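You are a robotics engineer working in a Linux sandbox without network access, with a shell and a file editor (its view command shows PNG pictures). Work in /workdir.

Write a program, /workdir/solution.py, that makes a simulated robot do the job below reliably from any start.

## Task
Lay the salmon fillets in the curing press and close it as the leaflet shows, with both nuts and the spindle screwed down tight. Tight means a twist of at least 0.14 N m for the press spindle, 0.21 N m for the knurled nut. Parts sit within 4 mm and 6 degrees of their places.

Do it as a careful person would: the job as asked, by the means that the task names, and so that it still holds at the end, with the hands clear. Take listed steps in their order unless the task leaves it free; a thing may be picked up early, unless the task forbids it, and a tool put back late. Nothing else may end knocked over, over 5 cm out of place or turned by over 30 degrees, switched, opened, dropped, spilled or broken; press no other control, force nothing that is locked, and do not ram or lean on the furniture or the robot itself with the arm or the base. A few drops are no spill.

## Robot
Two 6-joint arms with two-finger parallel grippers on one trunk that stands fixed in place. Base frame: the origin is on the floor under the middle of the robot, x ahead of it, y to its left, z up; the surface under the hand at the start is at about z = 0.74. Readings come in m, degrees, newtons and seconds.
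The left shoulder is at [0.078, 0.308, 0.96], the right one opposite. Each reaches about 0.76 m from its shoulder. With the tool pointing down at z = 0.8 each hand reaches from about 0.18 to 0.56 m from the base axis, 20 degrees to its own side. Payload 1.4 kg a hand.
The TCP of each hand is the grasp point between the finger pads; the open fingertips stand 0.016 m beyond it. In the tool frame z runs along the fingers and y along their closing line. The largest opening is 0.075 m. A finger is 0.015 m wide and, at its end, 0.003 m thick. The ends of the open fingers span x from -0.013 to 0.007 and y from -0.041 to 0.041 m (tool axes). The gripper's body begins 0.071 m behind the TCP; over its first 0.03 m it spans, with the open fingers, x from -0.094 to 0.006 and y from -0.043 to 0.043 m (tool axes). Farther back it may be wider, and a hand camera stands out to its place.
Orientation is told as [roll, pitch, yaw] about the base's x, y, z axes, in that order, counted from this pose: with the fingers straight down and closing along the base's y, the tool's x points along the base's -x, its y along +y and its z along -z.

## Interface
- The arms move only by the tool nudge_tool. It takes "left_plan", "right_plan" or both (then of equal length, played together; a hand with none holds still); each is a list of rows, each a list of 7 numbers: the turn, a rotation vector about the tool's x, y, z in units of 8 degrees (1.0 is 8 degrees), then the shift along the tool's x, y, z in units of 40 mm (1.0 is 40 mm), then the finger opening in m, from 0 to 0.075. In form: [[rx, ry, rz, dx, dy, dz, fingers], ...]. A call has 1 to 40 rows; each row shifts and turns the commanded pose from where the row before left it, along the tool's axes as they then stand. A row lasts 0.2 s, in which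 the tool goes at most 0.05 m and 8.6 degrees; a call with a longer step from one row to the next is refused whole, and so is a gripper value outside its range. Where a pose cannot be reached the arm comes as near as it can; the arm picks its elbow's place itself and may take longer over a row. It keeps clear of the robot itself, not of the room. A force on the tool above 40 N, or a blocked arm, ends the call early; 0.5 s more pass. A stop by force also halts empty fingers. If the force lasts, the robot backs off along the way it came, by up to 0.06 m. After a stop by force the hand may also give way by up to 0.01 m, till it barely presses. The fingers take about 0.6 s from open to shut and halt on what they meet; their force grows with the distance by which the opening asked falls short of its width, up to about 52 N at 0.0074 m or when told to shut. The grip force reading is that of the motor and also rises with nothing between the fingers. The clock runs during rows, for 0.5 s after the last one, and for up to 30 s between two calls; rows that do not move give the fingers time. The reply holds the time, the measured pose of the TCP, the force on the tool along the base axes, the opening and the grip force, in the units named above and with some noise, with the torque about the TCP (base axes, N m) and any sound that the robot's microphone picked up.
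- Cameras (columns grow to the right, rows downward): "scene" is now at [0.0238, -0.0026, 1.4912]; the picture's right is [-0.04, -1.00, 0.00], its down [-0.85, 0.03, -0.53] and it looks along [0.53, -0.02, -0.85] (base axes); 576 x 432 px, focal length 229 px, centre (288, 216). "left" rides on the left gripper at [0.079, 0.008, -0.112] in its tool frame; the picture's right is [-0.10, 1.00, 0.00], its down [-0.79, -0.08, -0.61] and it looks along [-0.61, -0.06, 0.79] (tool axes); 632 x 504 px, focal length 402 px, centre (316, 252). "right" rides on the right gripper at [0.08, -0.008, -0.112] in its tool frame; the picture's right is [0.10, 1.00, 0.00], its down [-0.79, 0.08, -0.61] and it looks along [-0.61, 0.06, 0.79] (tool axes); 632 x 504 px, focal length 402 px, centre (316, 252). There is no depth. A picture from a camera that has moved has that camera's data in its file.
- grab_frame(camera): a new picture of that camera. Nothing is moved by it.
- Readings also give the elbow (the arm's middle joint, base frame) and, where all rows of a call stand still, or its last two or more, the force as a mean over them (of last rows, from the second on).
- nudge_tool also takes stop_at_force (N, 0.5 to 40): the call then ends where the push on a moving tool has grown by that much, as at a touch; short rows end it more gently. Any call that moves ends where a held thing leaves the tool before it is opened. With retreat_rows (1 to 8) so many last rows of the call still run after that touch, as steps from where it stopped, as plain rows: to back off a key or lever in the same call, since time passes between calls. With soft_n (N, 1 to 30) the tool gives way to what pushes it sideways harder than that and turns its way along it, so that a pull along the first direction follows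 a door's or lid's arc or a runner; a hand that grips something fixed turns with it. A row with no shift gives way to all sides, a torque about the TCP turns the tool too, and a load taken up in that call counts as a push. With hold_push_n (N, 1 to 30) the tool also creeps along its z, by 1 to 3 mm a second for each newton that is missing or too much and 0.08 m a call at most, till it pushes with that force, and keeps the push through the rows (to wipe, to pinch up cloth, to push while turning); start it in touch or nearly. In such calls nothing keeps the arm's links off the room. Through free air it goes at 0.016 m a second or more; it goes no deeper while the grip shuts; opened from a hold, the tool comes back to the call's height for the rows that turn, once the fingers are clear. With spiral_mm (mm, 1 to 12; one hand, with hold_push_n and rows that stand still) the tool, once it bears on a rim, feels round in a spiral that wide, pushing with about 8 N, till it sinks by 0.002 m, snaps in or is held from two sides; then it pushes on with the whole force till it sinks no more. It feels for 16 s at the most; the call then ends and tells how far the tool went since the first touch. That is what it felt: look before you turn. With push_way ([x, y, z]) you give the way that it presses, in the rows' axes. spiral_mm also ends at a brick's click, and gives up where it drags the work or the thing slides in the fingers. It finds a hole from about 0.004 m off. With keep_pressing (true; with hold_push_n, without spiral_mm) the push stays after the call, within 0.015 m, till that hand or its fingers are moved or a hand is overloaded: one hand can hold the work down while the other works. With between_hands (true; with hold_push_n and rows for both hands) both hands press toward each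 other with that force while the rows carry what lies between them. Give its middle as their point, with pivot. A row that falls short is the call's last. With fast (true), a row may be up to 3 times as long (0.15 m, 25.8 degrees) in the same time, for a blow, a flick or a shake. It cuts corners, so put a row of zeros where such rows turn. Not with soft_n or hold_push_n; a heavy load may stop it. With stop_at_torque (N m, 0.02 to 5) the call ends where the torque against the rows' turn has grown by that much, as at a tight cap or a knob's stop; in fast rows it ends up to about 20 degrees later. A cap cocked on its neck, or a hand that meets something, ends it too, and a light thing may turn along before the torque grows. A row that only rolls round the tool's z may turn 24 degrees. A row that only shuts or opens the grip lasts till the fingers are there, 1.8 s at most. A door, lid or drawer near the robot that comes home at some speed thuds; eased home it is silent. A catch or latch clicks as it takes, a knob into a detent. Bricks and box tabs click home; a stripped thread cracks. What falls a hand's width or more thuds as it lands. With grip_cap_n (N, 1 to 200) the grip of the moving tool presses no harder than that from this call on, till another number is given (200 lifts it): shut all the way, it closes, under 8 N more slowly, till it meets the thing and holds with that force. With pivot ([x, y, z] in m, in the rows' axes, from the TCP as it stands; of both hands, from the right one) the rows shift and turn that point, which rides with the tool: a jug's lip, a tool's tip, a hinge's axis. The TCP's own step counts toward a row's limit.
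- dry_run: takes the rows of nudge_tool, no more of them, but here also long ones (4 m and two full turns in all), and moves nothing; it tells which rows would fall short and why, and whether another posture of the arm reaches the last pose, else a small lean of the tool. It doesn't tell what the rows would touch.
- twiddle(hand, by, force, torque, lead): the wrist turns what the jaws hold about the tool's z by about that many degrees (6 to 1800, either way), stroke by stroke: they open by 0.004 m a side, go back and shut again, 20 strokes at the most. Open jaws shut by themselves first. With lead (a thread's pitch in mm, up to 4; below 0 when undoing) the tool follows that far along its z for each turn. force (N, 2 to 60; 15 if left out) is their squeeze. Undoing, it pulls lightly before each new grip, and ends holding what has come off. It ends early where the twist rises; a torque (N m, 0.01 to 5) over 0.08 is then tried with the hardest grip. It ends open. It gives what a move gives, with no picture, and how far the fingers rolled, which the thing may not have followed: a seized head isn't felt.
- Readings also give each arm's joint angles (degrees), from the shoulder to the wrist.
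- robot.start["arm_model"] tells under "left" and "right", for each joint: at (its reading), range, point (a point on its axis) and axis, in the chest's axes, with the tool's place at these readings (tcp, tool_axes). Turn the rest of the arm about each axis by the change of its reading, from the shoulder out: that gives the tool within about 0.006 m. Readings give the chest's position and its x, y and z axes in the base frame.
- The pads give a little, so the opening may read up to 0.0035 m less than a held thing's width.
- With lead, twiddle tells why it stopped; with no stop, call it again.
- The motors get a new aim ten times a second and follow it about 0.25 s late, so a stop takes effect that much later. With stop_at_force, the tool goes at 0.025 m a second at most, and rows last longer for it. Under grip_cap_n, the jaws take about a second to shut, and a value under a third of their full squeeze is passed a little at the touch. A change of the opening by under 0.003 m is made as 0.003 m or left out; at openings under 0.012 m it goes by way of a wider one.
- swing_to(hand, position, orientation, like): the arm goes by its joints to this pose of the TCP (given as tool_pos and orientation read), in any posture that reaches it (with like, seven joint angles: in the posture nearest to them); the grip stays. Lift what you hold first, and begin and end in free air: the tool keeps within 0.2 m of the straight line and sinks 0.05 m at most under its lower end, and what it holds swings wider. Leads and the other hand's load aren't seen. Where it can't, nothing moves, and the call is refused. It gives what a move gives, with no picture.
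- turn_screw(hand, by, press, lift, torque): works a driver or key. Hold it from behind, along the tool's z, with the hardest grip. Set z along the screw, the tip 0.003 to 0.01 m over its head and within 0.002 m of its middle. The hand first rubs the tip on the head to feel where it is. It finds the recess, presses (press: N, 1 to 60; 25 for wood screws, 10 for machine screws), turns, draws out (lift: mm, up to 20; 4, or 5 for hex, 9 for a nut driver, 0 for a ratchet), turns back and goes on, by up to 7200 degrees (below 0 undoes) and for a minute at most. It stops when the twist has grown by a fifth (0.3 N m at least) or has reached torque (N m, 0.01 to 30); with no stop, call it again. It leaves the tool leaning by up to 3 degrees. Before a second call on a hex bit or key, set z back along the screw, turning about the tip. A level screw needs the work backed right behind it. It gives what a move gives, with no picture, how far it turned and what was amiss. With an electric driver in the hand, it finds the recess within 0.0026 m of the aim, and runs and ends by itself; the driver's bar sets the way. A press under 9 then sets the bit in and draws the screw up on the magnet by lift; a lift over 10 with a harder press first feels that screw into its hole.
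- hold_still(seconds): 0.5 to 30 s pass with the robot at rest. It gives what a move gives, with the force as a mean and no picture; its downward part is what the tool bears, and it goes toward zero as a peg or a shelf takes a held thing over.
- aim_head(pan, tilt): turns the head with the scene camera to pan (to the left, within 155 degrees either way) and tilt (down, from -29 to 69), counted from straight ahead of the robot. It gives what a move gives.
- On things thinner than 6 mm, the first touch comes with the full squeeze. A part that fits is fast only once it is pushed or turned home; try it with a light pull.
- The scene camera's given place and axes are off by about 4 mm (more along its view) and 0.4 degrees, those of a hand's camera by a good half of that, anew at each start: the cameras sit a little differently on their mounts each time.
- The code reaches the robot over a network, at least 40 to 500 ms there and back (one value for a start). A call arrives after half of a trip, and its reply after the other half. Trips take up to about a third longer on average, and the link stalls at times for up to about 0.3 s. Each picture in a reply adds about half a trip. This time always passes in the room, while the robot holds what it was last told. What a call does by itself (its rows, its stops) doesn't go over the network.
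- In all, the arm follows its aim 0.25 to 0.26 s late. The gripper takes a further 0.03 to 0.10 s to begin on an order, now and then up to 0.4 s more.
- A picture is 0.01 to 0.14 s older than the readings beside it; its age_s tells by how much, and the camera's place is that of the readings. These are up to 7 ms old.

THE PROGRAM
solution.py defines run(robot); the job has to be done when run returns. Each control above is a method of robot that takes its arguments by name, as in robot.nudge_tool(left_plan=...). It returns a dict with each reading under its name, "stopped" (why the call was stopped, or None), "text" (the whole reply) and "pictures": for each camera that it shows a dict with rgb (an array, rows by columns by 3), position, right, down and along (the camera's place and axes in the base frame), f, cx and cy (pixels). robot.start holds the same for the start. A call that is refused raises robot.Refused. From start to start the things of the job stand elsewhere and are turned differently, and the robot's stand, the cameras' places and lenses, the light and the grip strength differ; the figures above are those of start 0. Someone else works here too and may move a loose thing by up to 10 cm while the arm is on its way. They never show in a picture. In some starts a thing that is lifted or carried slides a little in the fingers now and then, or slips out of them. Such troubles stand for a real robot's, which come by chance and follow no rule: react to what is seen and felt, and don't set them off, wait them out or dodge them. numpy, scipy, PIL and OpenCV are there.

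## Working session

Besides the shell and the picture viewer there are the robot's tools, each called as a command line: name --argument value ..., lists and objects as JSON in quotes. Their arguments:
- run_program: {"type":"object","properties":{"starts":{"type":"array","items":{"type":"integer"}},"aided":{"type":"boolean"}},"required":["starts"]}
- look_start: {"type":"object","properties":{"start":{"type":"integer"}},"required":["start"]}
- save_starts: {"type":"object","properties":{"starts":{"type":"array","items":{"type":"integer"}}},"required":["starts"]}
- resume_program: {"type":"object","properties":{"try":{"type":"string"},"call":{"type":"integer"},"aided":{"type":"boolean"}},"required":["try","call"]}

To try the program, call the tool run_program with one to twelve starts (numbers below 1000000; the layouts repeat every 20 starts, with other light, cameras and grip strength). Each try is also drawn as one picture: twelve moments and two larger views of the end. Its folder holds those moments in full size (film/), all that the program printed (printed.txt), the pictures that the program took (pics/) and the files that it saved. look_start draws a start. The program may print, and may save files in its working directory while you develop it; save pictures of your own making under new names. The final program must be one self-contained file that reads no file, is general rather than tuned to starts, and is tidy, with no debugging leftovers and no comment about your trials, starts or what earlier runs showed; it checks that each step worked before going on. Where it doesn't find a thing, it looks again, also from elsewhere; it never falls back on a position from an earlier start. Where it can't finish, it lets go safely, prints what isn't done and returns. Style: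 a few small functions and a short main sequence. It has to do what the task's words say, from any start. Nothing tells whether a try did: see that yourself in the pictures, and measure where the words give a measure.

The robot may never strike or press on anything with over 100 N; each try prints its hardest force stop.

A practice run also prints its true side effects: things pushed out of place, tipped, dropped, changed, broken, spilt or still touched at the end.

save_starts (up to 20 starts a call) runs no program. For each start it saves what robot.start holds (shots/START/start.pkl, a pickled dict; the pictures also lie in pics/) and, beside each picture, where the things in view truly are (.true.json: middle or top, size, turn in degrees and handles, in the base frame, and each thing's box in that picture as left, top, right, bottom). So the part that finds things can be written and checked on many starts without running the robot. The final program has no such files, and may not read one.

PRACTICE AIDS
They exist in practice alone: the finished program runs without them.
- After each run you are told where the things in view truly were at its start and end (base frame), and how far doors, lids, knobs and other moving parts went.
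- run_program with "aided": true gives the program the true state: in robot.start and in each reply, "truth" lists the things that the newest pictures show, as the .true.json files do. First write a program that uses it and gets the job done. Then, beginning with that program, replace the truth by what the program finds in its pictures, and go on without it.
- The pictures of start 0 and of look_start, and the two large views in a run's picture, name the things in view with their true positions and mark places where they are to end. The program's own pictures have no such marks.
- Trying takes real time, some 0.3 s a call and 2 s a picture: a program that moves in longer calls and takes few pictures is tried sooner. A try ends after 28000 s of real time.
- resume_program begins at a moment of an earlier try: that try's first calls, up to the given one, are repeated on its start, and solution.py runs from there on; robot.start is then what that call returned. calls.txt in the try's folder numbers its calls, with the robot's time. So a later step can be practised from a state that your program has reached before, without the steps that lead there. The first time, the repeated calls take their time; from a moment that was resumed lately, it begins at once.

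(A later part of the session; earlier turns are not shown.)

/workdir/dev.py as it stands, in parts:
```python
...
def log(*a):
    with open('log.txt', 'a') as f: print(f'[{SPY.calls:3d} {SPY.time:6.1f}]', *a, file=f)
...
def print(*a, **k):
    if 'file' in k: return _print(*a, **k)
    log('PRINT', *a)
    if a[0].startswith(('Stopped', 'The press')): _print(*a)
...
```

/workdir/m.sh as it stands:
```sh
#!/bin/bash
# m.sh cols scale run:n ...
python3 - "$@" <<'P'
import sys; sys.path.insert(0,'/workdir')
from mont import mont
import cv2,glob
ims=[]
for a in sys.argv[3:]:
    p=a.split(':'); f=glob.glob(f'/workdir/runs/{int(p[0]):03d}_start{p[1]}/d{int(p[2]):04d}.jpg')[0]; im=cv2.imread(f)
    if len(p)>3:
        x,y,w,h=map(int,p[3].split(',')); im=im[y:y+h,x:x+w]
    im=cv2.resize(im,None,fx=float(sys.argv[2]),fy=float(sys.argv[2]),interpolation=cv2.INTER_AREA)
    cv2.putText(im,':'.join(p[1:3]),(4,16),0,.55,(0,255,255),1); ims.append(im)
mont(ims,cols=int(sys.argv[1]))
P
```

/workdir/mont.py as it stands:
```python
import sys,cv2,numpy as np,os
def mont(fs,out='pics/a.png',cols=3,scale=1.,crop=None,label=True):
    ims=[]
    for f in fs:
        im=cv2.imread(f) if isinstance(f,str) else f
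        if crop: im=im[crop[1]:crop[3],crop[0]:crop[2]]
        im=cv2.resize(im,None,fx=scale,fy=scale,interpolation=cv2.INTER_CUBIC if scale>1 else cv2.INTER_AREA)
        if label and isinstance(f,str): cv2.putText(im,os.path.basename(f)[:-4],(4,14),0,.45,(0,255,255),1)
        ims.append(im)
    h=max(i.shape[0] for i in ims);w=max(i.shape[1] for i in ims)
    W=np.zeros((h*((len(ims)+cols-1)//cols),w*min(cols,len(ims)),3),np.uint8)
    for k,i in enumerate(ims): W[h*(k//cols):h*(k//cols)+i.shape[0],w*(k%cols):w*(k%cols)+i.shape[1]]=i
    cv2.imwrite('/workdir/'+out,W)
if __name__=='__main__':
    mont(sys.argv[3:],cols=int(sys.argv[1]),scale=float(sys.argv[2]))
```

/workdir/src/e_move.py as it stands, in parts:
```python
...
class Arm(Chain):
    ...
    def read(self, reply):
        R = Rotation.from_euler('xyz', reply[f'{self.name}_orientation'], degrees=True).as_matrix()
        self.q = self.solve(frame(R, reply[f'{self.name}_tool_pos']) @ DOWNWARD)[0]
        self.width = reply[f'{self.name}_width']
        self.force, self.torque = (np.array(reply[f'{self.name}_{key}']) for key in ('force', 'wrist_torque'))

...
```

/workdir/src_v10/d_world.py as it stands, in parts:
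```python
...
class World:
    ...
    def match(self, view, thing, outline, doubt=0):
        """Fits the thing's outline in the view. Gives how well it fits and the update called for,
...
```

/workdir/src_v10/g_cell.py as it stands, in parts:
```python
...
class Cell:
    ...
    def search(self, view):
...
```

```bash
cd /workdir && sed -n 80,200p dev.py | cut -c1-260; grep -a -A1 -E "^(51[6-9]|52[0-9]|53[0-2]) " runs/033_start2/calls_full.txt | grep -a -v "^--" | sed -E 's/left_[a-z_ ]*: [^|]*\|//g; s/(chest|head)[^|]*\|//g; s/right_(joint angles|elbow|wrist_torque)[^|]*\|//g; s/right_//g; s/ +/ /g' | cut -c1-220
```

```text
    g = arm.gain; _follow(arm, path, step, touch, rest, degrees, **options)
    with open('lag.txt', 'a') as f: _print(SPY.calls, arm.name[0], int(touch), rest, f'{g:.2f}', *(path[-1] - arm.q).round(2), *((arm.links(path[-1])[6] - arm.links(arm.q)[6])[:3, 3] * 1000).round(2), *arm.q.round(0), *arm.force, file=f)
Arm.follow = follow
_print = print
def print(*a, **k):
    if 'file' in k: return _print(*a, **k)
    log('PRINT', *a)
    if a[0].startswith(('Stopped', 'The press')): _print(*a)
_pull = choose_pull
def choose_pull(world, arms, thing):
    FOCUS[0] = thing; t0 = time.process_time(); r = _pull(world, arms, thing)
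    log('PULL', short(thing), thing.pose[:3, 3] * 1000, r[0].name, 'catch', r[1][:3, 3] * 1000, 'q', r[0].joints(r[1]), 'legs', *[l[:2] * 1000 for l in np.diff(r[2], axis=0)], 'z', round((r[2][0][2] - TABLE) * 1000), f'{time.process_time() - t0:.0f}s'); return
_spot = free_spot
def free_spot(world, arm, task):
    t0 = time.process_time(); T = _spot(world, arm, task); log('SPOT', T[:3, 3] * 1000, round(bearing(T)), 'lean', round(lean(T)), f'{time.process_time() - t0:.0f}s'); return T
TASK = [None]
def offset(task, thing):
    off = inv(task.goal()) @ thing.pose
    return f'{off[:3, 3] * 1000} turn {wrap(heading(off[:3, 0]), thing.kind.period or 1):.1f} lean {lean(off):.1f}' if norm(off[:3, 3]) < .07 else ''
_met = Task.met_by
def met_by(task, thing, *a):
    r = _met(task, thing, *a); TASK[0] = task
    if offset(task, thing): log('SEATED' if r else 'NOT SEATED', short(thing), offset(task, thing))
    return r
Task.met_by = met_by
_install = install
def install(cell, task):
    was = task.thing; TASK[0] = task; _install(cell, task)
    if was is None: snap(cell, f'{10 - len(cell.layers)} {task.kind.name}')
_init, _survey, _leaflet, _run = Cell.__init__, Cell.survey, leaflet, run
def init(cell, robot): cell.__dict__.update(restore().__dict__) if SPY.time > 5 else _init(cell, robot)
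def survey(cell):
    if SPY.time < 5: _survey(cell); snap(cell, 'survey')
def leaflet(cell):
    if SPY.time < 5: cell.layers = _leaflet(cell)
    cell.layers[:] = [l for l in cell.layers if not all(getattr(t, 'tight', 0) for t in l)]
    return cell.layers
Cell.__init__, Cell.survey = init, survey
_bv = way_to_view
def way_to_view(world, arm, thing):
    t0 = time.process_time(); r = _bv(world, arm, thing)
    if not thing.held: FOCUS[0] = thing
    if r is None: log('NO VIEW'); return r
    d = (arm.true_pose(r[-1][0][-1]) @ arm.mount)[:3, 3] - thing.pose[:3, 3]; log('view', arm.name[0], short(thing), f'dist {norm(d):.2f} az {heading(d):.0f} el {np.degrees(np.arcsin(d[2] / norm(d))):.0f} {time.process_time() - t0:.0f}s'); return r
def start_no(): return int(os.getcwd().split('_start')[-1])
def torque(arm): return np.array(SPY.reply[arm.name + '_wrist_torque'])
def jt(arm):
    L = arm.links(arm.q); f = force(arm); return arm.axes(L).T @ np.r_[f, torque(arm) + np.cross(L[6][:3, 3], f)]
def force(arm): return np.array(SPY.reply[arm.name + '_force'])
def snap(cell, tag):
    SPY.hold_still(seconds=.5)
    with open(f'snap_{SPY.time:.1f}.pkl', 'wb') as f: _Save(f).dump((cell, SPY.calls))
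    log('SNAP', tag)
def restore():
    """the cell of the snapshot taken at the time at which this try begins"""
    s = os.getcwd().split('_start')[-1]
    files = sorted(glob.glob(f'/workdir/runs/*_start{s}/snap_*.pkl'), key=lambda f: (abs(float(f.split('snap_')[1][:-4]) - SPY.time) // .3, -os.path.getmtime(f)))
    with open(files[0], 'rb') as f: cell, SPY.calls = _Load(f).load()
    log('RESTORED', files[0]); return cell
def run(robot):
    global SPY
    SPY = Spy(robot)
    try: _run(SPY)
    except Exception: log(traceback.format_exc()); _print(traceback.format_exc()[-150:])
    log('END cpu', round(time.process_time()))
def record(cell):
    S = cell.stock; car = lambda t: None if t.carrier is None else t.carrier.name if t.held else 'base'
    return dict(cov=cell.world.belief.cov.astype(np.float32), head=(cell.head.error.copy(), cell.head.told, cell.head.white),
                arms=[dict(error=a.error.copy(), mount=a.mount, q=a.q.copy(), width=a.width, white=a.white, opening=a.opening, load=S.index(a.load) if a.load else None) for a in cell.arms],
                things=[(t.place.copy(), car(t), t in cell.world.things) for t in S], rim=cell.world.rim)
_look0 = Cell.look
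def look(cell, arm, sought=None):
    pre = record(cell); r = _look0(cell, arm, sought); post = record(cell); del post['cov']
    os.makedirs('rec', exist_ok=True)
    with open(f'rec/{SPY.calls:04d}.pkl', 'wb') as f:
        pickle.dump(dict(pre=pre, post=post, arm=arm.name, sought=cell.stock.index(sought) if sought else None, shares={cell.stock.index(t): s for t, s in r.items()}, truth=SPY.truth), f)
    return r
Cell.look = look
def tru(name, p):
    T = [x for x in SPY.reply.get('truth') or SPY.truth or [] if x['name'] == name]
    if not T: return ''
    x = min(T, key=lambda x: norm(np.array(x['centre']) - p)); return f"TRUE {x['centre']} yaw {x['yaw']} tilt {x['tilt']}"
_swing = swing
def swing(arm, axis, tool, start, end, touch):
    r = _swing(arm, axis, tool, start, end, touch)
    if touch:
        T = inv(axis @ spin('z', end)) @ arm.tool @ inv(tool); m = arm.torque + np.cross(arm.tool[:3, 3] - axis[:3, 3], arm.force)
        log('swing', round(start), round(end), 'at', T[:3, 3] * 1000, 'az', round(heading(T[:3, 0]), 1), 'F', arm.force, f'Mz {m[2]:.3f} ({arm.torque[2]:.2f})', f'w{arm.width * 1000:.1f}', tru('press spindle', axis[:3, 3]) if FOCUS[0].kind is SPINDLE else '')
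    return r
_ws = widest_sweep
def widest_sweep(*a):
    g, s, e = r = _ws(*a); log('SWEEP', g.arm.name, s, e, 'tilt', round(180 - lean(g.tool))); return r
_tighten = tighten
def tighten(cell, task):
    TASK[0] = task; FOCUS[0] = task.thing; _tighten(cell, task); task.tight = True; snap(cell, 'tight')
516 nudge_tool {'plan': 8} 
 time: 1045.5 | tool_pos: [0.4026, -0.3034, 0.7647] | orientation: [-1.6, -7.3, 4.2] | force: [-0.5, -0.3, 1.9] | mean force: [-0.2, 0.42, 1.99] | width: 0.054 | grasp_force: 0.1 | right joints allow a turn about the too
517 grab_frame {'camera': 'right'} 
 taken
518 nudge_tool {'plan': 2, 'grip_cap_n': 2} 
 time: 1048.3 | tool_pos: [0.4031, -0.3037, 0.7635] | orientation: [-1.5, -7.4, 4.0] | force: [-3.6, 0.4, 0.8] | mean force: [-1.11, 0.22, 1.45] | width: 0.0386 | grasp_force: 8.6 | right joints allow a turn about the to
519 nudge_tool {'plan': 2, 'grip_cap_n': 2} 
 time: 1050.3 | tool_pos: [0.4031, -0.3048, 0.7637] | orientation: [-1.7, -7.4, 3.9] | force: [-0.1, 0.4, 0.1] | mean force: [-0.67, 0.01, 0.51] | width: 0.0362 | grasp_force: 6.0 | right joints allow a turn about the to
520 nudge_tool {'plan': 2, 'grip_cap_n': 2} 
 time: 1051.6 | tool_pos: [0.4031, -0.3044, 0.7637] | orientation: [-1.7, -7.4, 3.9] | force: [0.2, -0.4, 0.6] | mean force: [-0.34, -0.1, 0.24] | width: 0.0362 | grasp_force: 6.2 | right joints allow a turn about the to
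521 nudge_tool {'plan': 7} 
 time: 1053.9 | tool_pos: [0.4035, -0.3037, 0.7991] | orientation: [-1.7, -7.3, 4.1] | force: [0.1, -0.2, -3.3] | mean force: [0.24, 0.02, -2.7] | width: 0.0362 | grasp_force: 6.2 | right joints allow a turn about the to
522 grab_frame {'camera': 'right'} 
 taken
523 nudge_tool {'plan': 2} 
 time: 1056.3 | tool_pos: [0.4035, -0.3037, 0.7991] | orientation: [-1.7, -7.3, 4.1] | force: [0.5, -0.4, -2.5] | mean force: [0.14, -0.04, -2.91] | width: 0.0362 | grasp_force: 6.6 | right joints allow a turn about the 
524 grab_frame {'camera': 'right'} 
 taken
525 grab_frame {'camera': 'right'} 
 taken
526 nudge_tool {'plan': 3} 
 time: 1063.4 | tool_pos: [0.408, -0.3029, 0.8669] | orientation: [-1.7, -8.3, 4.2] | force: [0.8, -0.1, -1.9] | width: 0.0362 | grasp_force: 6.1 | right joints allow a turn about the tool's z of: [120.0, -120.0] | head 
527 nudge_tool {'plan': 7} 
 time: 1065.7 | tool_pos: [0.3264, -0.0525, 0.8712] | orientation: [0.3, 5.4, 45.1] | force: [-3.8, -3.1, -0.5] | width: 0.0362 | grasp_force: 6.6 | right joints allow a turn about the tool's z of: [120.0, -120.0] | head
528 nudge_tool {'plan': 7} 
 time: 1068.0 | tool_pos: [0.326, -0.0529, 0.7904] | orientation: [0.1, 5.4, 45.1] | force: [0.4, 0.1, 2.2] | mean force: [-0.19, -0.05, 1.17] | width: 0.0362 | grasp_force: 5.8 | right joints allow a turn about the tool
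529 grab_frame {'camera': 'right'} 
 taken
530 nudge_tool {'plan': 7} 
 time: 1071.3 | tool_pos: [0.3259, -0.0524, 0.7721] | orientation: [0.0, 5.3, 45.0] | force: [0.2, -1.5, 1.7] | mean force: [-0.41, -0.59, 1.78] | width: 0.0362 | grasp_force: 6.6 | right joints allow a turn about the to
531 nudge_tool {'plan': 2} 
 time: 1072.7 | tool_pos: [0.3254, -0.0519, 0.7724] | orientation: [0.0, 5.3, 45.2] | force: [-0.5, -0.9, -0.4] | width: 0.0362 | grasp_force: 6.3 | right joints allow a turn about the tool's z of: [120.0, -120.0] | head
532 nudge_tool {'plan': 2} 
 time: 1074.2 | tool_pos: [0.3274, -0.0502, 0.7738] | orientation: [0.1, 4.9, 45.1] | force: [1.1, 1.4, 0.5] | mean force: [-0.26, -0.45, 0.33] | width: 0.0562 | grasp_force: 0.1 | right joints allow a turn about the too
```

```bash
cd /workdir && ./m.sh 3 0.4 33:2:517 33:2:522 33:2:529 33:2:535 33:2:537
```

```text
(no output)
```

View /workdir/pics/a.png

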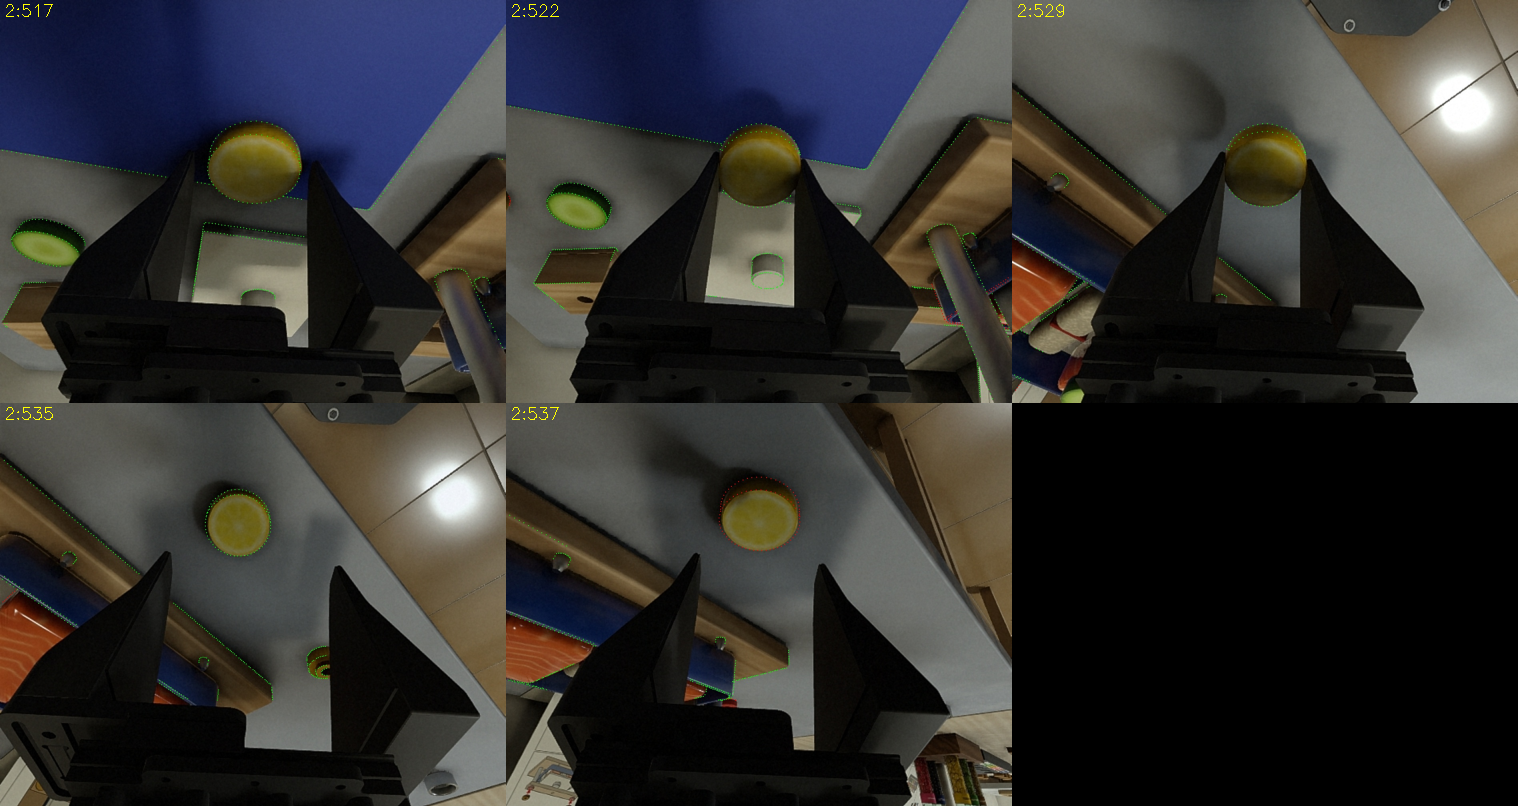

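```bash
cd /workdir && cat > t90.py <<'E'
import sys,glob,re
for r in sys.argv[2:]:
  for d in sorted(glob.glob(f'runs/{int(r):03d}_start*'),key=lambda d:int(d.split('start')[1])):
    L=open(d+'/calls_full.txt',errors='ignore').read().split('\n'); out=[]; prev=-9
    for a,b in zip(L[::2],L[1::2]):
        m=re.match(r"(\d+) nudge_tool \{'(\w+)_plan': 2, 'grip_cap_n': "+sys.argv[1]+r"\}",a)
        if m:
            n=int(m[1]); w=float(re.search(m[2]+r'_width: ([-.\d]+)',b)[1])*1000; g=float(re.search(m[2]+r'_grasp_force: ([-.\d]+)',b)[1])
            out.append((' ' if n==prev+1 else ' | ')+f'{w:.1f}/{g:.1f}'); prev=n
    print(d[5:],''.join(out))
E
python3 t90.py 2 30 33
```

```text
030_start5  | 39.7/5.0 39.7/4.7 | 40.9/1.1 40.9/0.9 | 41.2/1.9 41.2/2.1 | 40.1/6.2 40.1/6.2
030_start6  | 39.9/4.3 39.9/5.0 | 41.0/1.5 41.0/1.8 | 39.9/4.0 39.9/4.0 | 40.3/5.7 40.3/5.6
030_start7  | 40.3/6.1 40.3/6.4 | 41.3/1.9 41.3/1.7 | 38.7/8.6 37.7/6.7 37.7/6.3 | 39.6/6.2 39.6/6.3
030_start10  | 40.0/5.4 40.0/4.8 | 40.8/3.3 40.8/3.4 | 39.8/3.8 39.8/3.6 | 40.8/3.5 40.8/3.9
030_start11  | 39.9/5.4 39.9/5.1 | 41.3/2.1 41.3/1.9 | 39.6/3.6 39.6/3.5 | 41.3/2.9 41.3/2.9
030_start12  | 41.6/0.8 41.6/1.6 | 41.0/1.6 41.0/2.0 | 38.8/1.1 39.5/5.7 | 41.0/3.5 41.0/3.8
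030_start13  | 41.3/1.9 41.3/2.2 | 40.0/5.3 40.0/5.2 | 40.0/5.1 40.0/5.2 | 39.8/4.9 39.8/5.0 | 40.4/3.5 40.4/3.1
030_start14  | 40.3/5.0 40.3/5.4 | 40.0/5.6 40.0/5.6 | 40.0/4.6 40.0/4.4 | 40.0/5.0 40.0/5.2 | 40.3/6.0 40.3/5.4
030_start16  | 40.1/6.4 40.1/6.2 | 39.2/5.5 39.2/5.0 | 39.9/4.6 39.9/4.7 | 40.5/4.0 40.5/3.8
030_start17  | 38.5/17.2 39.6/5.8 | 39.8/5.5 39.8/4.6 | 38.5/18.2 38.5/5.6 | 40.0/6.6 40.3/5.9
030_start18  | 40.3/5.5 40.3/4.4 | 38.7/7.9 38.7/4.9 | 39.7/4.4 39.7/4.3 | 40.0/5.9 40.0/6.1
030_start19  | 41.1/1.2 41.1/1.5 | 39.9/4.3 39.9/4.7 | 39.0/5.9 39.0/5.7 | 40.2/5.9 40.2/6.0
033_start0  | 40.7/2.3 40.7/2.5 | 41.2/2.0 41.2/1.6 | 38.1/1.9 38.9/6.5 | 41.3/1.6 41.3/2.3
033_start1  | 40.3/5.4 40.3/5.6 | 41.0/2.1 41.0/1.8 | 40.0/4.7 40.0/4.7 | 40.0/5.7 40.0/6.0
033_start2  | 41.3/2.5 41.3/2.7 | 38.6/8.6 36.2/6.0 36.2/6.2 | 39.7/4.3 39.7/4.7 | 37.5/3.9 37.5/3.4 | 40.2/5.5 40.2/5.7
033_start9  | 40.1/5.5 40.1/5.7 | 41.3/1.7 41.3/1.4 | 40.1/4.4 40.1/4.1 | 41.3/2.6 41.3/2.5
033_start103  | 41.1/2.3 41.1/2.0 | 38.8/7.4 38.4/5.3 | 39.8/3.9 39.8/3.1 | 41.1/1.6 41.1/2.0
033_start104  | 39.6/6.1 39.6/5.7 | 39.8/5.5 39.8/6.0 | 39.3/5.0 39.3/4.5 | 40.2/7.1 40.2/6.3
033_start106  | 40.9/1.4 40.9/1.5 | 41.0/1.6 41.0/1.4 | 39.1/4.7 39.1/5.7 | 41.4/1.8 41.4/1.5 | 39.9/4.5 39.9/5.1
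033_start108  | 39.9/5.3 39.9/5.2 | 40.3/5.1 40.3/4.8 | 38.9/8.9 38.9/7.0 | 40.3/5.6 40.3/4.7
033_start111  | 39.8/6.2 39.8/5.9 | 39.8/4.6 39.8/4.8 | 38.5/6.1 38.7/6.6 | 39.5/9.6 40.3/6.7
033_start113  | 40.0/5.9 40.0/5.5 | 39.6/3.7 39.6/3.7 | 40.3/2.6 40.3/2.2 | 39.2/8.5 39.6/6.2 | 41.4/2.5 41.4/2.4
033_start115  | 41.4/2.5 41.4/2.0 | 40.0/4.5 40.0/5.1 | 39.6/4.1 39.6/3.7 | 40.0/5.2 40.0/4.6
033_start118  | 40.0/4.2 40.0/5.3 | 39.8/3.2 39.8/3.6 | 41.2/1.6 41.2/1.9 | 40.2/5.3 40.2/5.4
```

```bash
cd /workdir && python3 t90.py 6 30 33 | cut -c1-130; python3 t90.py 5 33 | cut -c1-130; ls runs/033_start2 | grep -v -E "^d0|^d1|snap"; tail -5 runs/033_start2/printed.txt
```

```text
030_start5  | 45.8/8.2 45.8/8.5 | 45.8/8.8 45.8/8.6
030_start6  | 46.0/5.1 46.0/5.9 | 46.2/5.6 46.2/5.8
030_start7  | 46.1/6.6 46.1/6.1 | 46.1/6.1 46.1/6.3
030_start10  | 45.8/7.6 45.8/7.5 | 48.9/4.1 48.9/4.6 | 46.0/5.6 46.0/5.8
030_start11  | 45.5/7.5 45.5/7.9 | 45.5/8.7 45.5/8.8 | 45.9/6.5 45.9/6.7
030_start12  | 45.8/6.7 45.8/7.3 | 45.4/8.6 45.4/7.6
030_start13  | 45.9/7.0 45.9/6.9 | 45.9/6.7 45.9/7.2
030_start14  | 45.8/7.9 45.8/7.6 | 46.0/6.1 46.0/6.0
030_start16  | 45.9/6.1 45.9/5.5 | 45.6/7.8 45.6/7.9 | 45.9/6.4 45.9/7.0
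030_start17  | 45.8/7.7 45.8/7.6 | 46.0/6.9 46.0/6.5
030_start18  | 46.2/5.6 46.2/5.6 | 46.2/6.0 46.2/5.3
030_start19  | 46.2/5.3 46.2/5.0 | 45.6/7.9 45.6/7.4
033_start0  | 46.1/5.5 46.1/5.3 | 46.0/6.3 46.0/5.5
033_start1  | 46.7/3.9 46.7/4.0 | 46.0/5.6 46.0/6.4 | 46.2/5.6 46.2/5.4
033_start2  | 45.6/7.8 45.6/7.7 | 45.6/7.7 45.6/7.3 | 45.9/8.2 45.6/7.6 | 46.4/4.3 46.4/4.5
033_start9  | 45.8/6.7 45.8/7.3 | 46.1/5.2 46.1/5.5 | 45.8/6.4 45.8/6.0
033_start103  | 45.9/6.2 45.9/6.3 | 45.7/6.8 45.7/6.7 | 45.7/7.0 45.7/6.3
033_start104  | 46.6/4.4 46.6/4.0 | 45.5/8.5 45.5/9.4
033_start106  | 46.2/6.3 46.2/6.0 | 46.2/6.1 46.2/5.8 | 46.0/6.3 46.0/6.0 | 46.2/5.7 46.2/5.8 | 46.5/3.7 46.5/3.9
033_start108  | 45.9/6.8 45.9/6.6 | 45.9/8.6 45.9/8.0 | 45.9/7.2 45.9/7.4 | 45.5/7.4 45.5/7.6
033_start111  | 45.8/8.4 45.8/7.9 | 46.0/6.4 46.0/6.2 | 46.0/7.7 46.0/7.9 | 46.0/6.2 46.0/6.4 | 46.0/5.7 46.0/5.8
033_start113  | 46.1/6.0 46.1/6.1 | 45.7/7.9 45.7/7.3
033_start115  | 46.1/6.6 46.1/6.7 | 45.7/8.3 45.7/7.5 | 46.1/5.2 46.1/5.2
033_start118  | 46.3/5.2 46.3/4.9 | 46.3/4.7 46.3/5.0
033_start0  | 21.8/5.9 21.8/6.3
033_start1  | 21.7/5.7 21.7/5.8 | 21.7/5.9 21.7/5.8
033_start2  | 21.9/6.6 21.9/5.8
033_start9  | 21.8/6.2 21.8/6.4
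033_start103  | 21.8/5.2 21.8/5.7
033_start104  | 21.8/6.9 21.8/6.6 | 21.8/6.4 21.8/7.0
033_start106  | 21.9/6.2 21.9/6.5
033_start108  | 21.8/6.0 21.8/6.6
033_start111  | 21.8/6.7 21.8/6.6 | 23.9/4.6 23.9/4.5
033_start113  | 21.6/9.0 21.6/9.5
033_start115  | 22.0/5.9 22.0/5.9
033_start118  | 21.8/5.6 21.8/6.1
calls.txt
calls_full.txt
film
film.png
lag.txt
log.txt
pics
printed.txt
rec
solution.py
The press is packed and screwed down.
```

```bash
cd /workdir && sed -n 1,250p src/f_plan.py
```

```text
# ---------------------------------------------------------------- clearance and routes

@functools.cache
def hand_spheres(opening):
    """Spheres on the gripper, in the tool's frame: rows of x, y, z, radius and the clearance wanted."""
    points = [*skin_of(slab(100, 86, -90, -71, '', x=-44).size, .013)]
    for sections in (finger(opening, side) for side in ENDS):
        for a, b, c, d in [*sections, *(sections[1:] + sections[:-1]) / 2]:
            count = 2 + int((a - d)[0] / .009)
            points += [*np.linspace(a, d, count), *np.linspace(b, c, count)]
    spheres = np.vstack([np.c_[points, np.zeros(len(points))],
                         np.linspace([-.044, 0, -.115, .03], [-.044, 0, -.166, .03], 4),
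                         np.linspace([-.015, 0, -.115, .008], [.07, 0, -.112, .008], 8),
                         [[.08, y, -.112, .017] for y in (-.008, .008)]])
    return np.c_[spheres, .002 + .045 * np.minimum(norm(spheres[:, :3] - [0, 0, .016], axis=1), .2)]


def spine(links):
    """Points along the middle of the forearm, the wrist and the hand."""
    return np.vstack([apply(links[2], np.linspace([.06, 0, .06], [.22, 0, .06], 6)), apply(links[3], [[0, 0, 0], [0, 0, -.04]]),
                      apply(links[4], [[.03, 0, 0], [.06, 0, 0]]),
                      apply(links[6], [[-.044, 0, -.14], [-.044, 0, -.08], [0, 0, 0], [.05, 0, -.112]])])


class Space:
    """An arm's obstacles: the table, the parts, the robot's trunk, and the other arm if it stays beside.
    One part may be left out, or taken to lie at another pose."""

    def __init__(self, world, arm, without=None, at=None, beside=False):
        bodies = [(thing.kind, thing.pose) for thing in world.things if thing is not without and thing.carrier is not arm]
        bodies += [] if at is None else [(without.kind, at)]
        self.arm, self.bodies = arm, [(kind, T[:3, 3], inv(T)) for kind, T in bodies]
        self.other = np.vstack([spine(arm.other.links(q)) for q in (arm.other.q, *arm.other.ahead)]) if beside else 9 * UP

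    def gaps(self, spheres):
        """The distance to the table and to each near part, as a share of what is wanted. A fillet gives a little."""
        points, radii, wanted = spheres[:, :3], spheres[:, 3], spheres[:, 4]
        low, high = points.min(0), points.max(0)
        gaps = [((points[:, 2] - TABLE - radii) / wanted).min()]
        for kind, centre, back in self.bodies:
            if norm(centre - np.clip(centre, low, high)) < kind.radius + .06:
                local = apply(back, points)
                k = (abs(local - kind.box[0]) - kind.box[1]).max(1) < radii + 3 * wanted
                if k.any():
                    gaps.append(((kind.distance(local[k]) + .002 * (kind is FILLET) - radii[k]) / wanted[k]).min())
        return np.array(gaps)

    def clearances(self, q, opening, load=None):
        """The same for the whole arm and its load. The fingertips may all but brush the ground."""
        links = shift(z=.002) @ self.arm.stance() @ self.arm.links(q + self.arm.slack(q))
        hand, middle = hand_spheres(round(opening, 3)), spine(links)
        spheres = [np.c_[apply(links[6], hand[:, :3]), hand[:, 3:]], np.c_[middle[:10], np.tile([.036, .01], (10, 1))]]
        if load:
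            skin = apply(load.place, load.kind.skin)
            spheres.append(np.c_[apply(links[6], skin), 0 * skin[:, 0], .004 + .04 * norm(skin, axis=1)])
        apart = norm(middle[:, None] - self.other, axis=-1).min()
        x, y, z = spheres[0][:, :3].T
        trunk = min(np.hypot(x - .06, abs(y) - .3)[z < 1.05].min(initial=1) - .13, x[z < .9].min(initial=1) - .17)
        return np.r_[self.gaps(np.vstack(spheres)), (apart - .13) / .015, trunk / .015]

    def room(self, path, opening, load):
        return min((self.clearances(q, opening, load).min() for q in path), default=9)

    def crowding(self, q, opening):
        """The cost of a posture for its want of room, and for being like one that the arm has failed to reach."""
        gaps, failures = self.clearances(q, opening), sum(abs(q - failed).max() < 10 for failed in self.arm.failed)
        return (np.maximum(0, 2.5 - gaps) ** 3).sum() / 4 + 3 * failures if gaps.min() > .4 else np.inf

    def open_above(self, T, opening, load):
        path = climb(self.arm, T, max(TABLE + .22, T[2, 3] + .04))
        return path is not None and self.room(path, opening, load) > .45


def strain(q):
    """The cost of a posture near the arm's limits."""
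    if q is None:
        return np.inf
    return (max(0, 50 - q[2]) / 25) ** 2 + (q[5] / 120) ** 2 * .3 + (q[5] / 120) ** 8 + ((q[4] - 90) / 80) ** 4 + (q[3] / 90) ** 8


def climb(arm, T, z):
    """Joint angles on the way from T up to the height z. Where the reach ends, the hand tips outward, then draws back."""
    path, give = [], 0
    outward = shift(*T[:3, 3]) @ spin('z', heading(T[:3, 3] - arm.shoulder))
    for rise in np.linspace(0, z - T[2, 3], 2 + int((z - T[2, 3]) / .02))[1:] if z > T[2, 3] else []:
        while True:
            q = arm.joints(outward @ shift(-.005 * max(0, give - 12), 0, rise) @ spin('y', -1.5 * min(give, 12)) @ inv(outward) @ T)
            if q is not None and q[2] > 19 + min(8, 70 * rise):
                break
            if (give := give + 1) > 50:
                return None
        path.append(q)
    return path


def above(arm, T, height):
    """The pose that the arm comes to when it climbs from T."""
    path = climb(arm, T, T[2, 3] + height)
    if path is None:
        raise Trouble(f'the {arm.name} arm cannot reach that far')
    return arm.true_pose(path[-1]) if path else T


def route(world, arm, goal, opening, margin=1., bend=(0, 0, 0)):
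    """The lowest clear way to a pose: the legs up, across and down, each as joint angles and a step.
    On the way across, the shoulder, elbow and wrist may bend aside by some degrees."""
    space, end, best = Space(world, arm, beside=True), arm.joints(goal), (-np.inf, None)
    if end is None:
        raise Trouble(f'the {arm.name} arm cannot reach that far')
    openings = arm.width, max(arm.width, opening), max(arm.width * bool(arm.load), opening)
    up, down = [], []
    for z in TABLE + np.array([0, .09, .13, .17, .21, .25, .29, .33]):
        up, down = climb(arm, arm.tool, z) or up, climb(arm, goal, z) or down
        a, b = [arm.q, *up][-1], [end, *down][-1]
        t = np.linspace(0, 1, 3 + int((abs(b - a).max() + norm(bend)) / 2.5))[:, None]
        across = a + t * (b - a) + np.sin(np.pi * t) * np.r_[0, bend, 0, 0]
        legs = up, list(np.clip(across, *JOINT_RANGE)), [end, *down][-2::-1]
        rooms = [space.room(leg, width, arm.load) for leg, width in zip(legs, openings)]
        worth = min(rooms[1], 2.5 * rooms[2], 2.5) + min(3 * rooms[0], 1)
        least = min(margin, space.room([a], openings[1], arm.load) - .1)
        if rooms[1] > least and rooms[2] > .4 * margin and worth > best[0] + .05:
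            best = worth, [(leg, top * np.clip(room / 2, .4, 1)) for leg, room, top in zip(legs, rooms, (.025, .04, .025))]
        if worth == 3.5:
            break
    if best[1] is None:
        raise Trouble(f'the {arm.name} arm has no clear way')
    return best[1] if best[1][2][0] else best[1][:2]


# ---------------------------------------------------------------- grips

def sites(width, low, high, spots=((0, 0),), turns=(0,), cost=0, swing=0, origin=np.eye(4)):
    """Where a part is gripped (mm): at spots, across a width, with the fingertips down to low and the pads
    touching up to high. At turn 0 the fingers close along y; in a rough grip they may come askew by the swing."""
    return [(cost + (x / 60) ** 2 * (len(spots) > 1), origin @ shift(x / 1000, y / 1000, (low + high) / 2000) @ spin('z', turn),
             width / 1000, (high - low) / 1000, swing) for x, y in spots for turn in turns]


HOVER = .035
PAD = np.array([(x, 0, z) for z in range(-4, 17, 2) for x in np.linspace(np.interp(-z, -FINGER_Z, FINGER_BACK), 6.8, 5)]) / 1000
TILTS = (-30, -15, 0, 10, 20, 30, 38, 45, 50, 54, 58)
SITES = {
    DISH: sites(2.5, 12, 36, [(x, 57.75) for x in (-30, 0, 30)], (0, 180)) + sites(2.5, 12, 36, [(90.75, 0)], (90, 270), 1),
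    RACK: sites(3, 32, 58, [(84.2, 0)], (90, 270)) + sites(32, 32, 58, [(84.2, 0)], (0, 180), 1),
    SACHET: [site for low in (3, 6, 8)
             for site in sites(22, low, 16, [(x, 0) for x in (-12, 0, 12)], cost=(low / 6) ** 2, swing=42)],
    FILLET: [site for x in (0, -8, 8, -12, 12) for low in (4, 8, 12) if abs(x) + low < 22
             for site in sites(48, low, 24, [(x, 0)], cost=(x / 7) ** 2 + low / 8, swing=42)],
    LEMON: sites(42, 3, 10), CUCUMBER: sites(41, 3, 10), CAP: sites(37, 2, 14),
    PLATE: sites(27.5, 10, 26, turns=range(0, 180, 15)),
    BEAM: sites(38, 2, 20, [(x, 0) for x in (-95, -75, -50, -25, 0, 25, 50, 75, 95)]),
    COLLAR: sites(28, 1.5, 9), NUT: sites(30, 4, 16), SPINDLE: sites(47, 60, 75, turns=(0, 15, 30, 45))}
# The same for parts on their side or head, counted from the ground under them.
SIDE_SITES = {kind: sites(width, low, low + 14, [(0, 0), (4, 0)], (0, 180))
              for kind, width, low in ((CAP, 37, 11), (COLLAR, 28, 7), (NUT, 30, 8))}
SIDE_SITES[SPINDLE] = sites(47, 14, 34, [(5, 0)], (0, 180))
HEAD_SITES = {CAP: sites(37, 2, 14), NUT: sites(30, 1.5, 11), SPINDLE: sites(11.5, 48, 64, turns=(0, 15, 30, 45))}
# To fetch a spindle that lies far off, its shaft and the faces of its knob will do.
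KNOB = LYING @ shift(z=.0666) @ spin('y', -90)
FETCH_SITES = [site for x, low, cost in ((-30, 7, 0), (-40, 5, 1), (-48, 3, 3))
               for site in sites(11.5, low, low + 11, [(x, 0)], (0, 180), cost, 42)]
FETCH_SITES += [site for side in ENDS for y, low in ((14, 6), (9, 11))
                for site in sites(15, low, low + 8, [(0, side * y)], (-90 * side,), 2, 42, KNOB)]


class Grip(collections.namedtuple('Grip', 'cost arm site tool width depth slant final opening', defaults=(0, None, None))):
    """Site and tool count from the thing, final is the tool's pose counted from the seat.
    Fingers that come askew need the slant on top of the width."""

    def fits(self, opening):
        return min(.75 * self.width, self.width - .0014) < opening < self.width + self.slant + .005


@functools.cache
def grip_at(depth, tilt, swing):
    """The tool's pose in a site's frame, tilted about the closing line, which is level but may be swung."""
    R = spin('z', swing) @ spin('y', -tilt) @ DOWNWARD
    pad = apply(R, PAD)
    middle = pad[pad[:, 2] < pad[:, 2].min() + depth].mean(0)
    return shift(-middle[0], -middle[1], -depth / 2 - pad[:, 2].min()) @ R


def way_down(kind, pose, tool, tips=(0,)):
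    """How a thing that is taken from this pose, with the tool's pose counted from it, is best laid on the table:
    how often it then still has to be turned over, its pose there, and that in which it is let go, which may be tipped."""
    rests, hand, turns = (kind.rests[0], *kind.tumbles), hand_spheres(.03), np.array([spin('z', a) for a in range(0, 360, 5)])
    for needed, rest in enumerate(rests[:1 + np.argmin([abs(lean(rest) - lean(pose)) for rest in rests])]):
        ups = (rest @ turns @ tool)[:, 2]
        rest = rest @ turns[np.argmin(abs(ups[:, 1]) + ups[:, 2]) * sideways(rest)]
        for tip in tips:
            T = rest @ tool @ spin('y', tip) @ inv(tool)
            T = shift(*(apply(rest, kind.box[0]) - apply(T, kind.box[0]))[:2], -apply(T, kind.skin)[:, 2].min() * bool(tip)) @ T
            if (apply(T @ tool, hand[:, :3])[:, 2] - hand[:, 3] - .6 * hand[:, 4]).min() > -.002:
                return needed, rest, T
    return needed, rest, rest


def grips(arms, kind, pose, rough=False):
    """Ways to hold a thing that lies at this pose, cheapest first. Rough ones serve to fetch it or to turn it over."""
    rest, places, tilts, found = kind.rest_like(pose), SITES[kind], TILTS, []
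    tumbled = lean(rest) > lean(kind.rests[0]) + 1
    if lean(rest):
        places = SIDE_SITES[kind] + FETCH_SITES * (rough and kind is SPINDLE) if sideways(rest) else HEAD_SITES[kind]
        tilts += (62, 65, -38, -42, -45, -50, -58) if tumbled else (62, 65)
    for (cost, site, width, depth, most), tilt, swing in itertools.product(places, tilts, (0, -15, 15, -30, 30, -42, 42)):
        if abs(swing) <= most * rough:
            tool = inv(rest) @ site @ grip_at(depth, tilt, swing)
            cost += (tilt / 45) ** 2 + (tilt < 0) + (swing / 15) ** 2 + (rough and tumbled and 8 * way_down(kind, pose, tool)[0])
            found += [Grip(cost, arm, inv(rest) @ site, tool, width, depth, .0004 * abs(swing)) for arm in arms]
    return sorted(found, key=lambda grip: grip.cost)


def best_pose(space, poses, openings, spares, limit=30):
    """The cheapest of these tool poses that has room, and reach for some spare moves: cost, index, opening."""
    arm, best = space.arm, (limit, None, None)
    for cost, i, q in sorted((strain(q), i, q) for i, q in enumerate(map(arm.joints, poses))):
        if cost >= best[0]:
            break
        if all(arm.joints(spare @ poses[i]) is not None for spare in spares):
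            best = min([best] + [(cost + space.crowding(q, opening), i, opening) for opening in openings], key=lambda b: b[0])
    return best


def placings(world, arms, thing, pose, task):
    """The grips of a thing that lies at this pose which can bring it to its seat, cheapest and untried first."""
    goal, spaces, found = task.goal(), {arm: Space(world, arm, thing) for arm in arms}, []
    turns = [spin('z', turn) for turn in range(0, 360, 180 if thing.kind.period == 180 else 15)]
    swings = [goal @ spin('z', turn) @ inv(goal) @ shift(.003, 0, 0) for turn in (-30, -60) if thing.kind is NUT]
    spares = [shift(.006, 0, task.hover), *swings]
    spares += [shift(.004, 0, task.hover) @ goal @ spin('y', 4 * end) @ inv(goal) for end in ENDS if thing.kind is BEAM]
    for grip in grips(arms, thing.kind, pose):
        space, load = spaces[grip.arm], Thing(thing.kind, inv(grip.tool))
        cost, i, _ = best_pose(space, [goal @ turn @ grip.tool for turn in turns], [grip.width + .003], spares)
        if i is not None and space.open_above(shift(z=task.hover) @ goal @ turns[i] @ grip.tool, grip.width, load):
            final = turns[i] @ grip.tool
            cost += sum(space.crowding(grip.arm.joints(move @ goal @ final), grip.width) for move in swings)
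            cost += 2 * sum(arm is grip.arm and np.allclose(tried, final, atol=.01) for arm, tried in task.tried)
            found.append(grip._replace(cost=grip.cost + cost, final=final))
    return sorted(found, key=lambda grip: grip.cost)


def choose(world, thing, pose, options, limit=30):
    """The best of these grips that can take the thing where it lies, if any."""
    spaces, best = {arm: Space(world, arm, thing, pose) for arm in {grip.arm for grip in options}}, None
    turns = [spin('z', turn) for turn in range(0, 360, 360 if sideways(pose) else thing.kind.period or 15)]
    spare = shift(.002, 0, .045 if thing.kind is SPINDLE and lean(pose) < 45 else .02)
    for grip in itertools.takewhile(lambda grip: grip.cost < limit, options):
        space, openings = spaces[grip.arm], [min(grip.width + grip.slant + gap, OPEN) for gap in (.0045, .007, .013, .022)]
```

```bash
cd /workdir && cat > t91.py <<'E'
import sys,glob,re,numpy as np
rows=[]
for r in sys.argv[2:]:
  for d in sorted(glob.glob(f'runs/{int(r):03d}_start*'),key=lambda d:int(d.split('start')[1])):
    L=open(d+'/calls_full.txt',errors='ignore').read().split('\n'); prev=-9; W={}; T=0
    kinds={int(re.match(r'\[ *(\d+)',l)[1]):l.split('TAKE')[1].split()[0] for l in open(d+'/log.txt',errors='ignore') if 'TAKE' in l}
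    for a,b in zip(L[::2],L[1::2]):
        m=re.match(r"(\d+) nudge_tool \{'(\w+)_plan': 2, 'grip_cap_n': "+sys.argv[1]+r"\}",a)
        if m:
            n=int(m[1]); w=float(re.search(m[2]+r'_width: ([-.\d]+)',b)[1])*1000; g=float(re.search(m[2]+r'_grasp_force: ([-.\d]+)',b)[1]); t=float(re.search(r'time: ([.\d]+)',b)[1])
            k=[c for c in kinds if c<n]
            if n!=prev+1: rows.append([kinds[max(k)][:3] if k else '?',W[m[2]],w,g,w,g,t-T,d[5:].replace('_start',':'),n,m[2][0]])
            else: rows[-1][4:6]=w,g
            prev=n
        for s in ('left','right'):
            if x:=re.search(s+r'_width: ([-.\d]+)',b): W[s]=float(x[1])*1000
        if x:=re.search(r'time: ([.\d]+)',b): T=float(x[1])
for k in ('lem','cuc','?'):
    R=sorted([r for r in rows if r[0]==k],key=lambda r:r[1])
    print(k,len(R),' '.join(f'{r[1]:.1f}>{r[4]:.1f}'+('!'*(r[3]>7)) for r in R))
print([ (r[7],r[8],r[9],r[2],r[3]) for r in rows if r[3]>7])
E
python3 t91.py 2 30 31 32 33; grep -l grip_cap x1?.py
```

```text
lem 51 52.8>41.2 52.8>41.0 52.8>39.3 53.6>39.5 53.6>39.8 53.7>39.8 53.8>41.3 53.8>39.8 53.9>38.7! 54.0>37.7! 54.0>40.0 54.0>39.8 54.0>39.0 54.0>38.9 54.0>40.0 54.0>36.2! 54.0>39.7 54.0>40.0 54.0>39.6 54.0>39.8 54.1>39.9 54.1>39.8 54.1>40.0 54.1>38.4! 54.1>39.1 54.1>40.3 54.1>38.9! 55.1>40.8 55.1>40.3 55.5>41.0 55.6>38.7 55.7>40.9 55.7>41.0 55.7>41.2 55.9>37.5 62.6>39.7 62.6>39.6! 62.9>40.0 62.9>41.3 62.9>40.1 62.9>41.0 63.0>39.6 63.0>39.9 63.0>39.6 63.1>41.3 63.1>40.0 63.1>39.2 63.1>39.9 63.1>39.8 64.7>41.2 64.9>38.5!
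cuc 50 52.4>41.0 52.8>40.8 52.8>41.3 52.8>40.4 52.9>40.5 52.9>41.1 53.5>39.6 53.6>40.0 53.7>39.6 53.7>41.1 53.8>39.8 53.8>40.3! 53.9>40.1 53.9>39.6! 54.0>39.7 54.0>40.3 54.0>40.2 54.0>40.7 54.0>40.0 54.0>40.2 54.0>40.2! 54.0>39.9 54.0>40.2 54.1>40.3 54.1>40.3 54.1>40.3 54.2>40.3 54.2>40.3 61.9>41.3 62.0>41.3 62.6>40.0 62.6>40.0 62.7>41.3 62.7>40.3 62.7>41.1 62.9>41.6 62.9>40.0 62.9>41.3 62.9>40.1 63.0>39.9 63.0>40.3 63.0>39.9 63.0>41.4 63.0>41.4 63.0>40.0 63.1>40.1 63.1>39.9 63.1>41.4 63.2>40.0 64.6>40.9
? 0 
[('030:7', 326, 'r', 38.699999999999996, 8.6), ('030:17', 227, 'r', 38.5, 17.2), ('030:17', 302, 'r', 38.5, 18.2), ('030:18', 285, 'r', 38.699999999999996, 7.9), ('033:2', 518, 'r', 38.6, 8.6), ('033:103', 359, 'r', 38.800000000000004, 7.4), ('033:104', 424, 'r', 40.2, 7.1), ('033:108', 372, 'r', 38.9, 8.9), ('033:111', 483, 'r', 39.5, 9.6), ('033:113', 342, 'r', 39.199999999999996, 8.5)]
x12.py
```

```bash
cd /workdir && cat > t92.py <<'E'
import sys,glob,re,collections
D=collections.defaultdict(list)
for r in sys.argv[1:]:
  for d in sorted(glob.glob(f'runs/{int(r):03d}_start*'),key=lambda d:int(d.split('start')[1])):
    L=open(d+'/log.txt',errors='ignore').read().split('\n'); W={}
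    for i,l in enumerate(L):
        if m:=re.search(r'TAKE (\w+).* (left|right) .* open (\d+)',l):
            w=[re.search(r'look (.) \S+ w([\d.]+)',x) for x in L[i+1:i+6]]; w=[x[2] for x in w if x and x[1]==m[2][0]][:1]
            if m[1] in('lemon','cucumb'): D[m[3]].append(f"{d.split('start')[1]}{m[2][0]}:{W.get(m[2][0],0):.0f}>{'/'.join(w)}")
        if m:=re.search(r'look (.) \S+ w([\d.]+)',l): W[m[1]]=float(m[2])
for k in sorted(D): print(k,' '.join(D[k]))
E
python3 t92.py 30 33; sed -n 1,60p x12.py | cut -c1-220
```

```text
54 5r:75>54.0 6r:75>54.0 7r:75>54.2 7r:75>53.7 10r:75>52.8 11r:75>53.8 12r:75>52.6 13r:75>52.8 13r:75>52.8 14r:75>54.1 14r:75>54.1 16r:75>53.9 16r:75>52.9 17r:75>53.9 18r:75>54.2 19r:75>54.0 0r:75>54.0 1r:75>54.0 2r:75>54.0 103r:75>52.9 103r:75>53.7 104r:74>53.5 104r:75>54.0 106l:75>54.0 108r:75>54.1 111r:75>53.8 111r:75>53.8 113r:75>53.6 118r:75>54.0
55 5l:75>55.7 5r:75>55.9 6r:75>55.5 6r:75>54.1 7r:75>54.0 10l:75>55.1 10r:75>54.1 11r:75>53.8 12l:75>55.7 12r:74>53.6 13r:75>54.0 13r:75>54.0 14r:75>54.1 17r:75>53.7 18r:75>53.9 19r:75>54.0 0r:75>54.0 1l:74>55.5 1r:75>54.0 2r:75>54.0 2r:75>54.0 2r:75>54.0 2r:75>55.9 103r:75>54.1 104r:75>53.6 104r:75>55.7 106r:75>54.1 108r:75>54.1 108r:75>54.1 111r:75>53.8 111r:75>52.8 113l:75>55.1 115r:75>54.0 115r:75>54.0 118r:75>54.0 118r:75>55.7
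63 5r:75>63.1 6r:75>63.1 10r:75>63.2 11r:75>63.4 11r:75>62.7 12r:75>62.9 14r:75>62.9 17r:75>62.7 18r:74>62.6 19r:75>62.7 19r:75>62.7 0r:75>62.0 1r:75>63.0 2r:75>62.9 9r:75>62.9 9r:75>61.9 106r:75>64.6 106r:75>63.1 108r:75>63.0 113r:75>63.0 115r:75>63.0 115r:75>62.6 118r:75>63.0
64 7r:75>63.1 11r:75>63.0 13r:75>63.1 14r:75>62.9 16r:75>63.1 16r:75>63.1 17r:75>64.9 18r:75>62.6 19r:75>63.0 0r:75>64.7 9r:75>62.9 9r:75>62.9 103r:75>63.1 106r:75>62.9 113r:75>63.0 113r:74>62.6

def _run(robot):
    cell = Cell(robot); _survey(cell); n = start_no()
    for thing in cell.world.of(LEMON) + cell.world.of(CUCUMBER) + cell.world.of(FILLET):
        for attempt in range(2):
          try:
            inspect(cell, thing)
            grip = choose(cell.world, thing, thing.pose, grips(cell.arms, thing.kind, thing.pose))
            if not grip: break
            arm = grip.arm; FOCUS[0] = thing; approach(cell, arm, thing, grip.tool, grip.opening)
            def jaw(w, **k):
                arm.opening = w; t0 = SPY.time; s = arm.send([arm.aim] * 2, **k)
                return (round(arm.width * 1000, 1), SPY.reply[arm.name + '_grasp_force'], bool(s), round(SPY.time - t0, 1))
            n += 1; mode = 'ABD'[n % 3]; cap, w = SOFT[thing.kind]
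            cap, w = {'A': (cap, w), 'B': (cap, 0), 'D': (2, 0)}[mode]
            res = []
            for i in range(22):
                res.append(jaw(w, grip_cap_n=cap)); jaw(grip.width + .009)
            with open('grip.txt', 'a') as f: _print(repr((mode, short(thing), res)), file=f)
            cell.look(arm, thing); rise(arm); break
          except Trouble as t: log('T', t)
```

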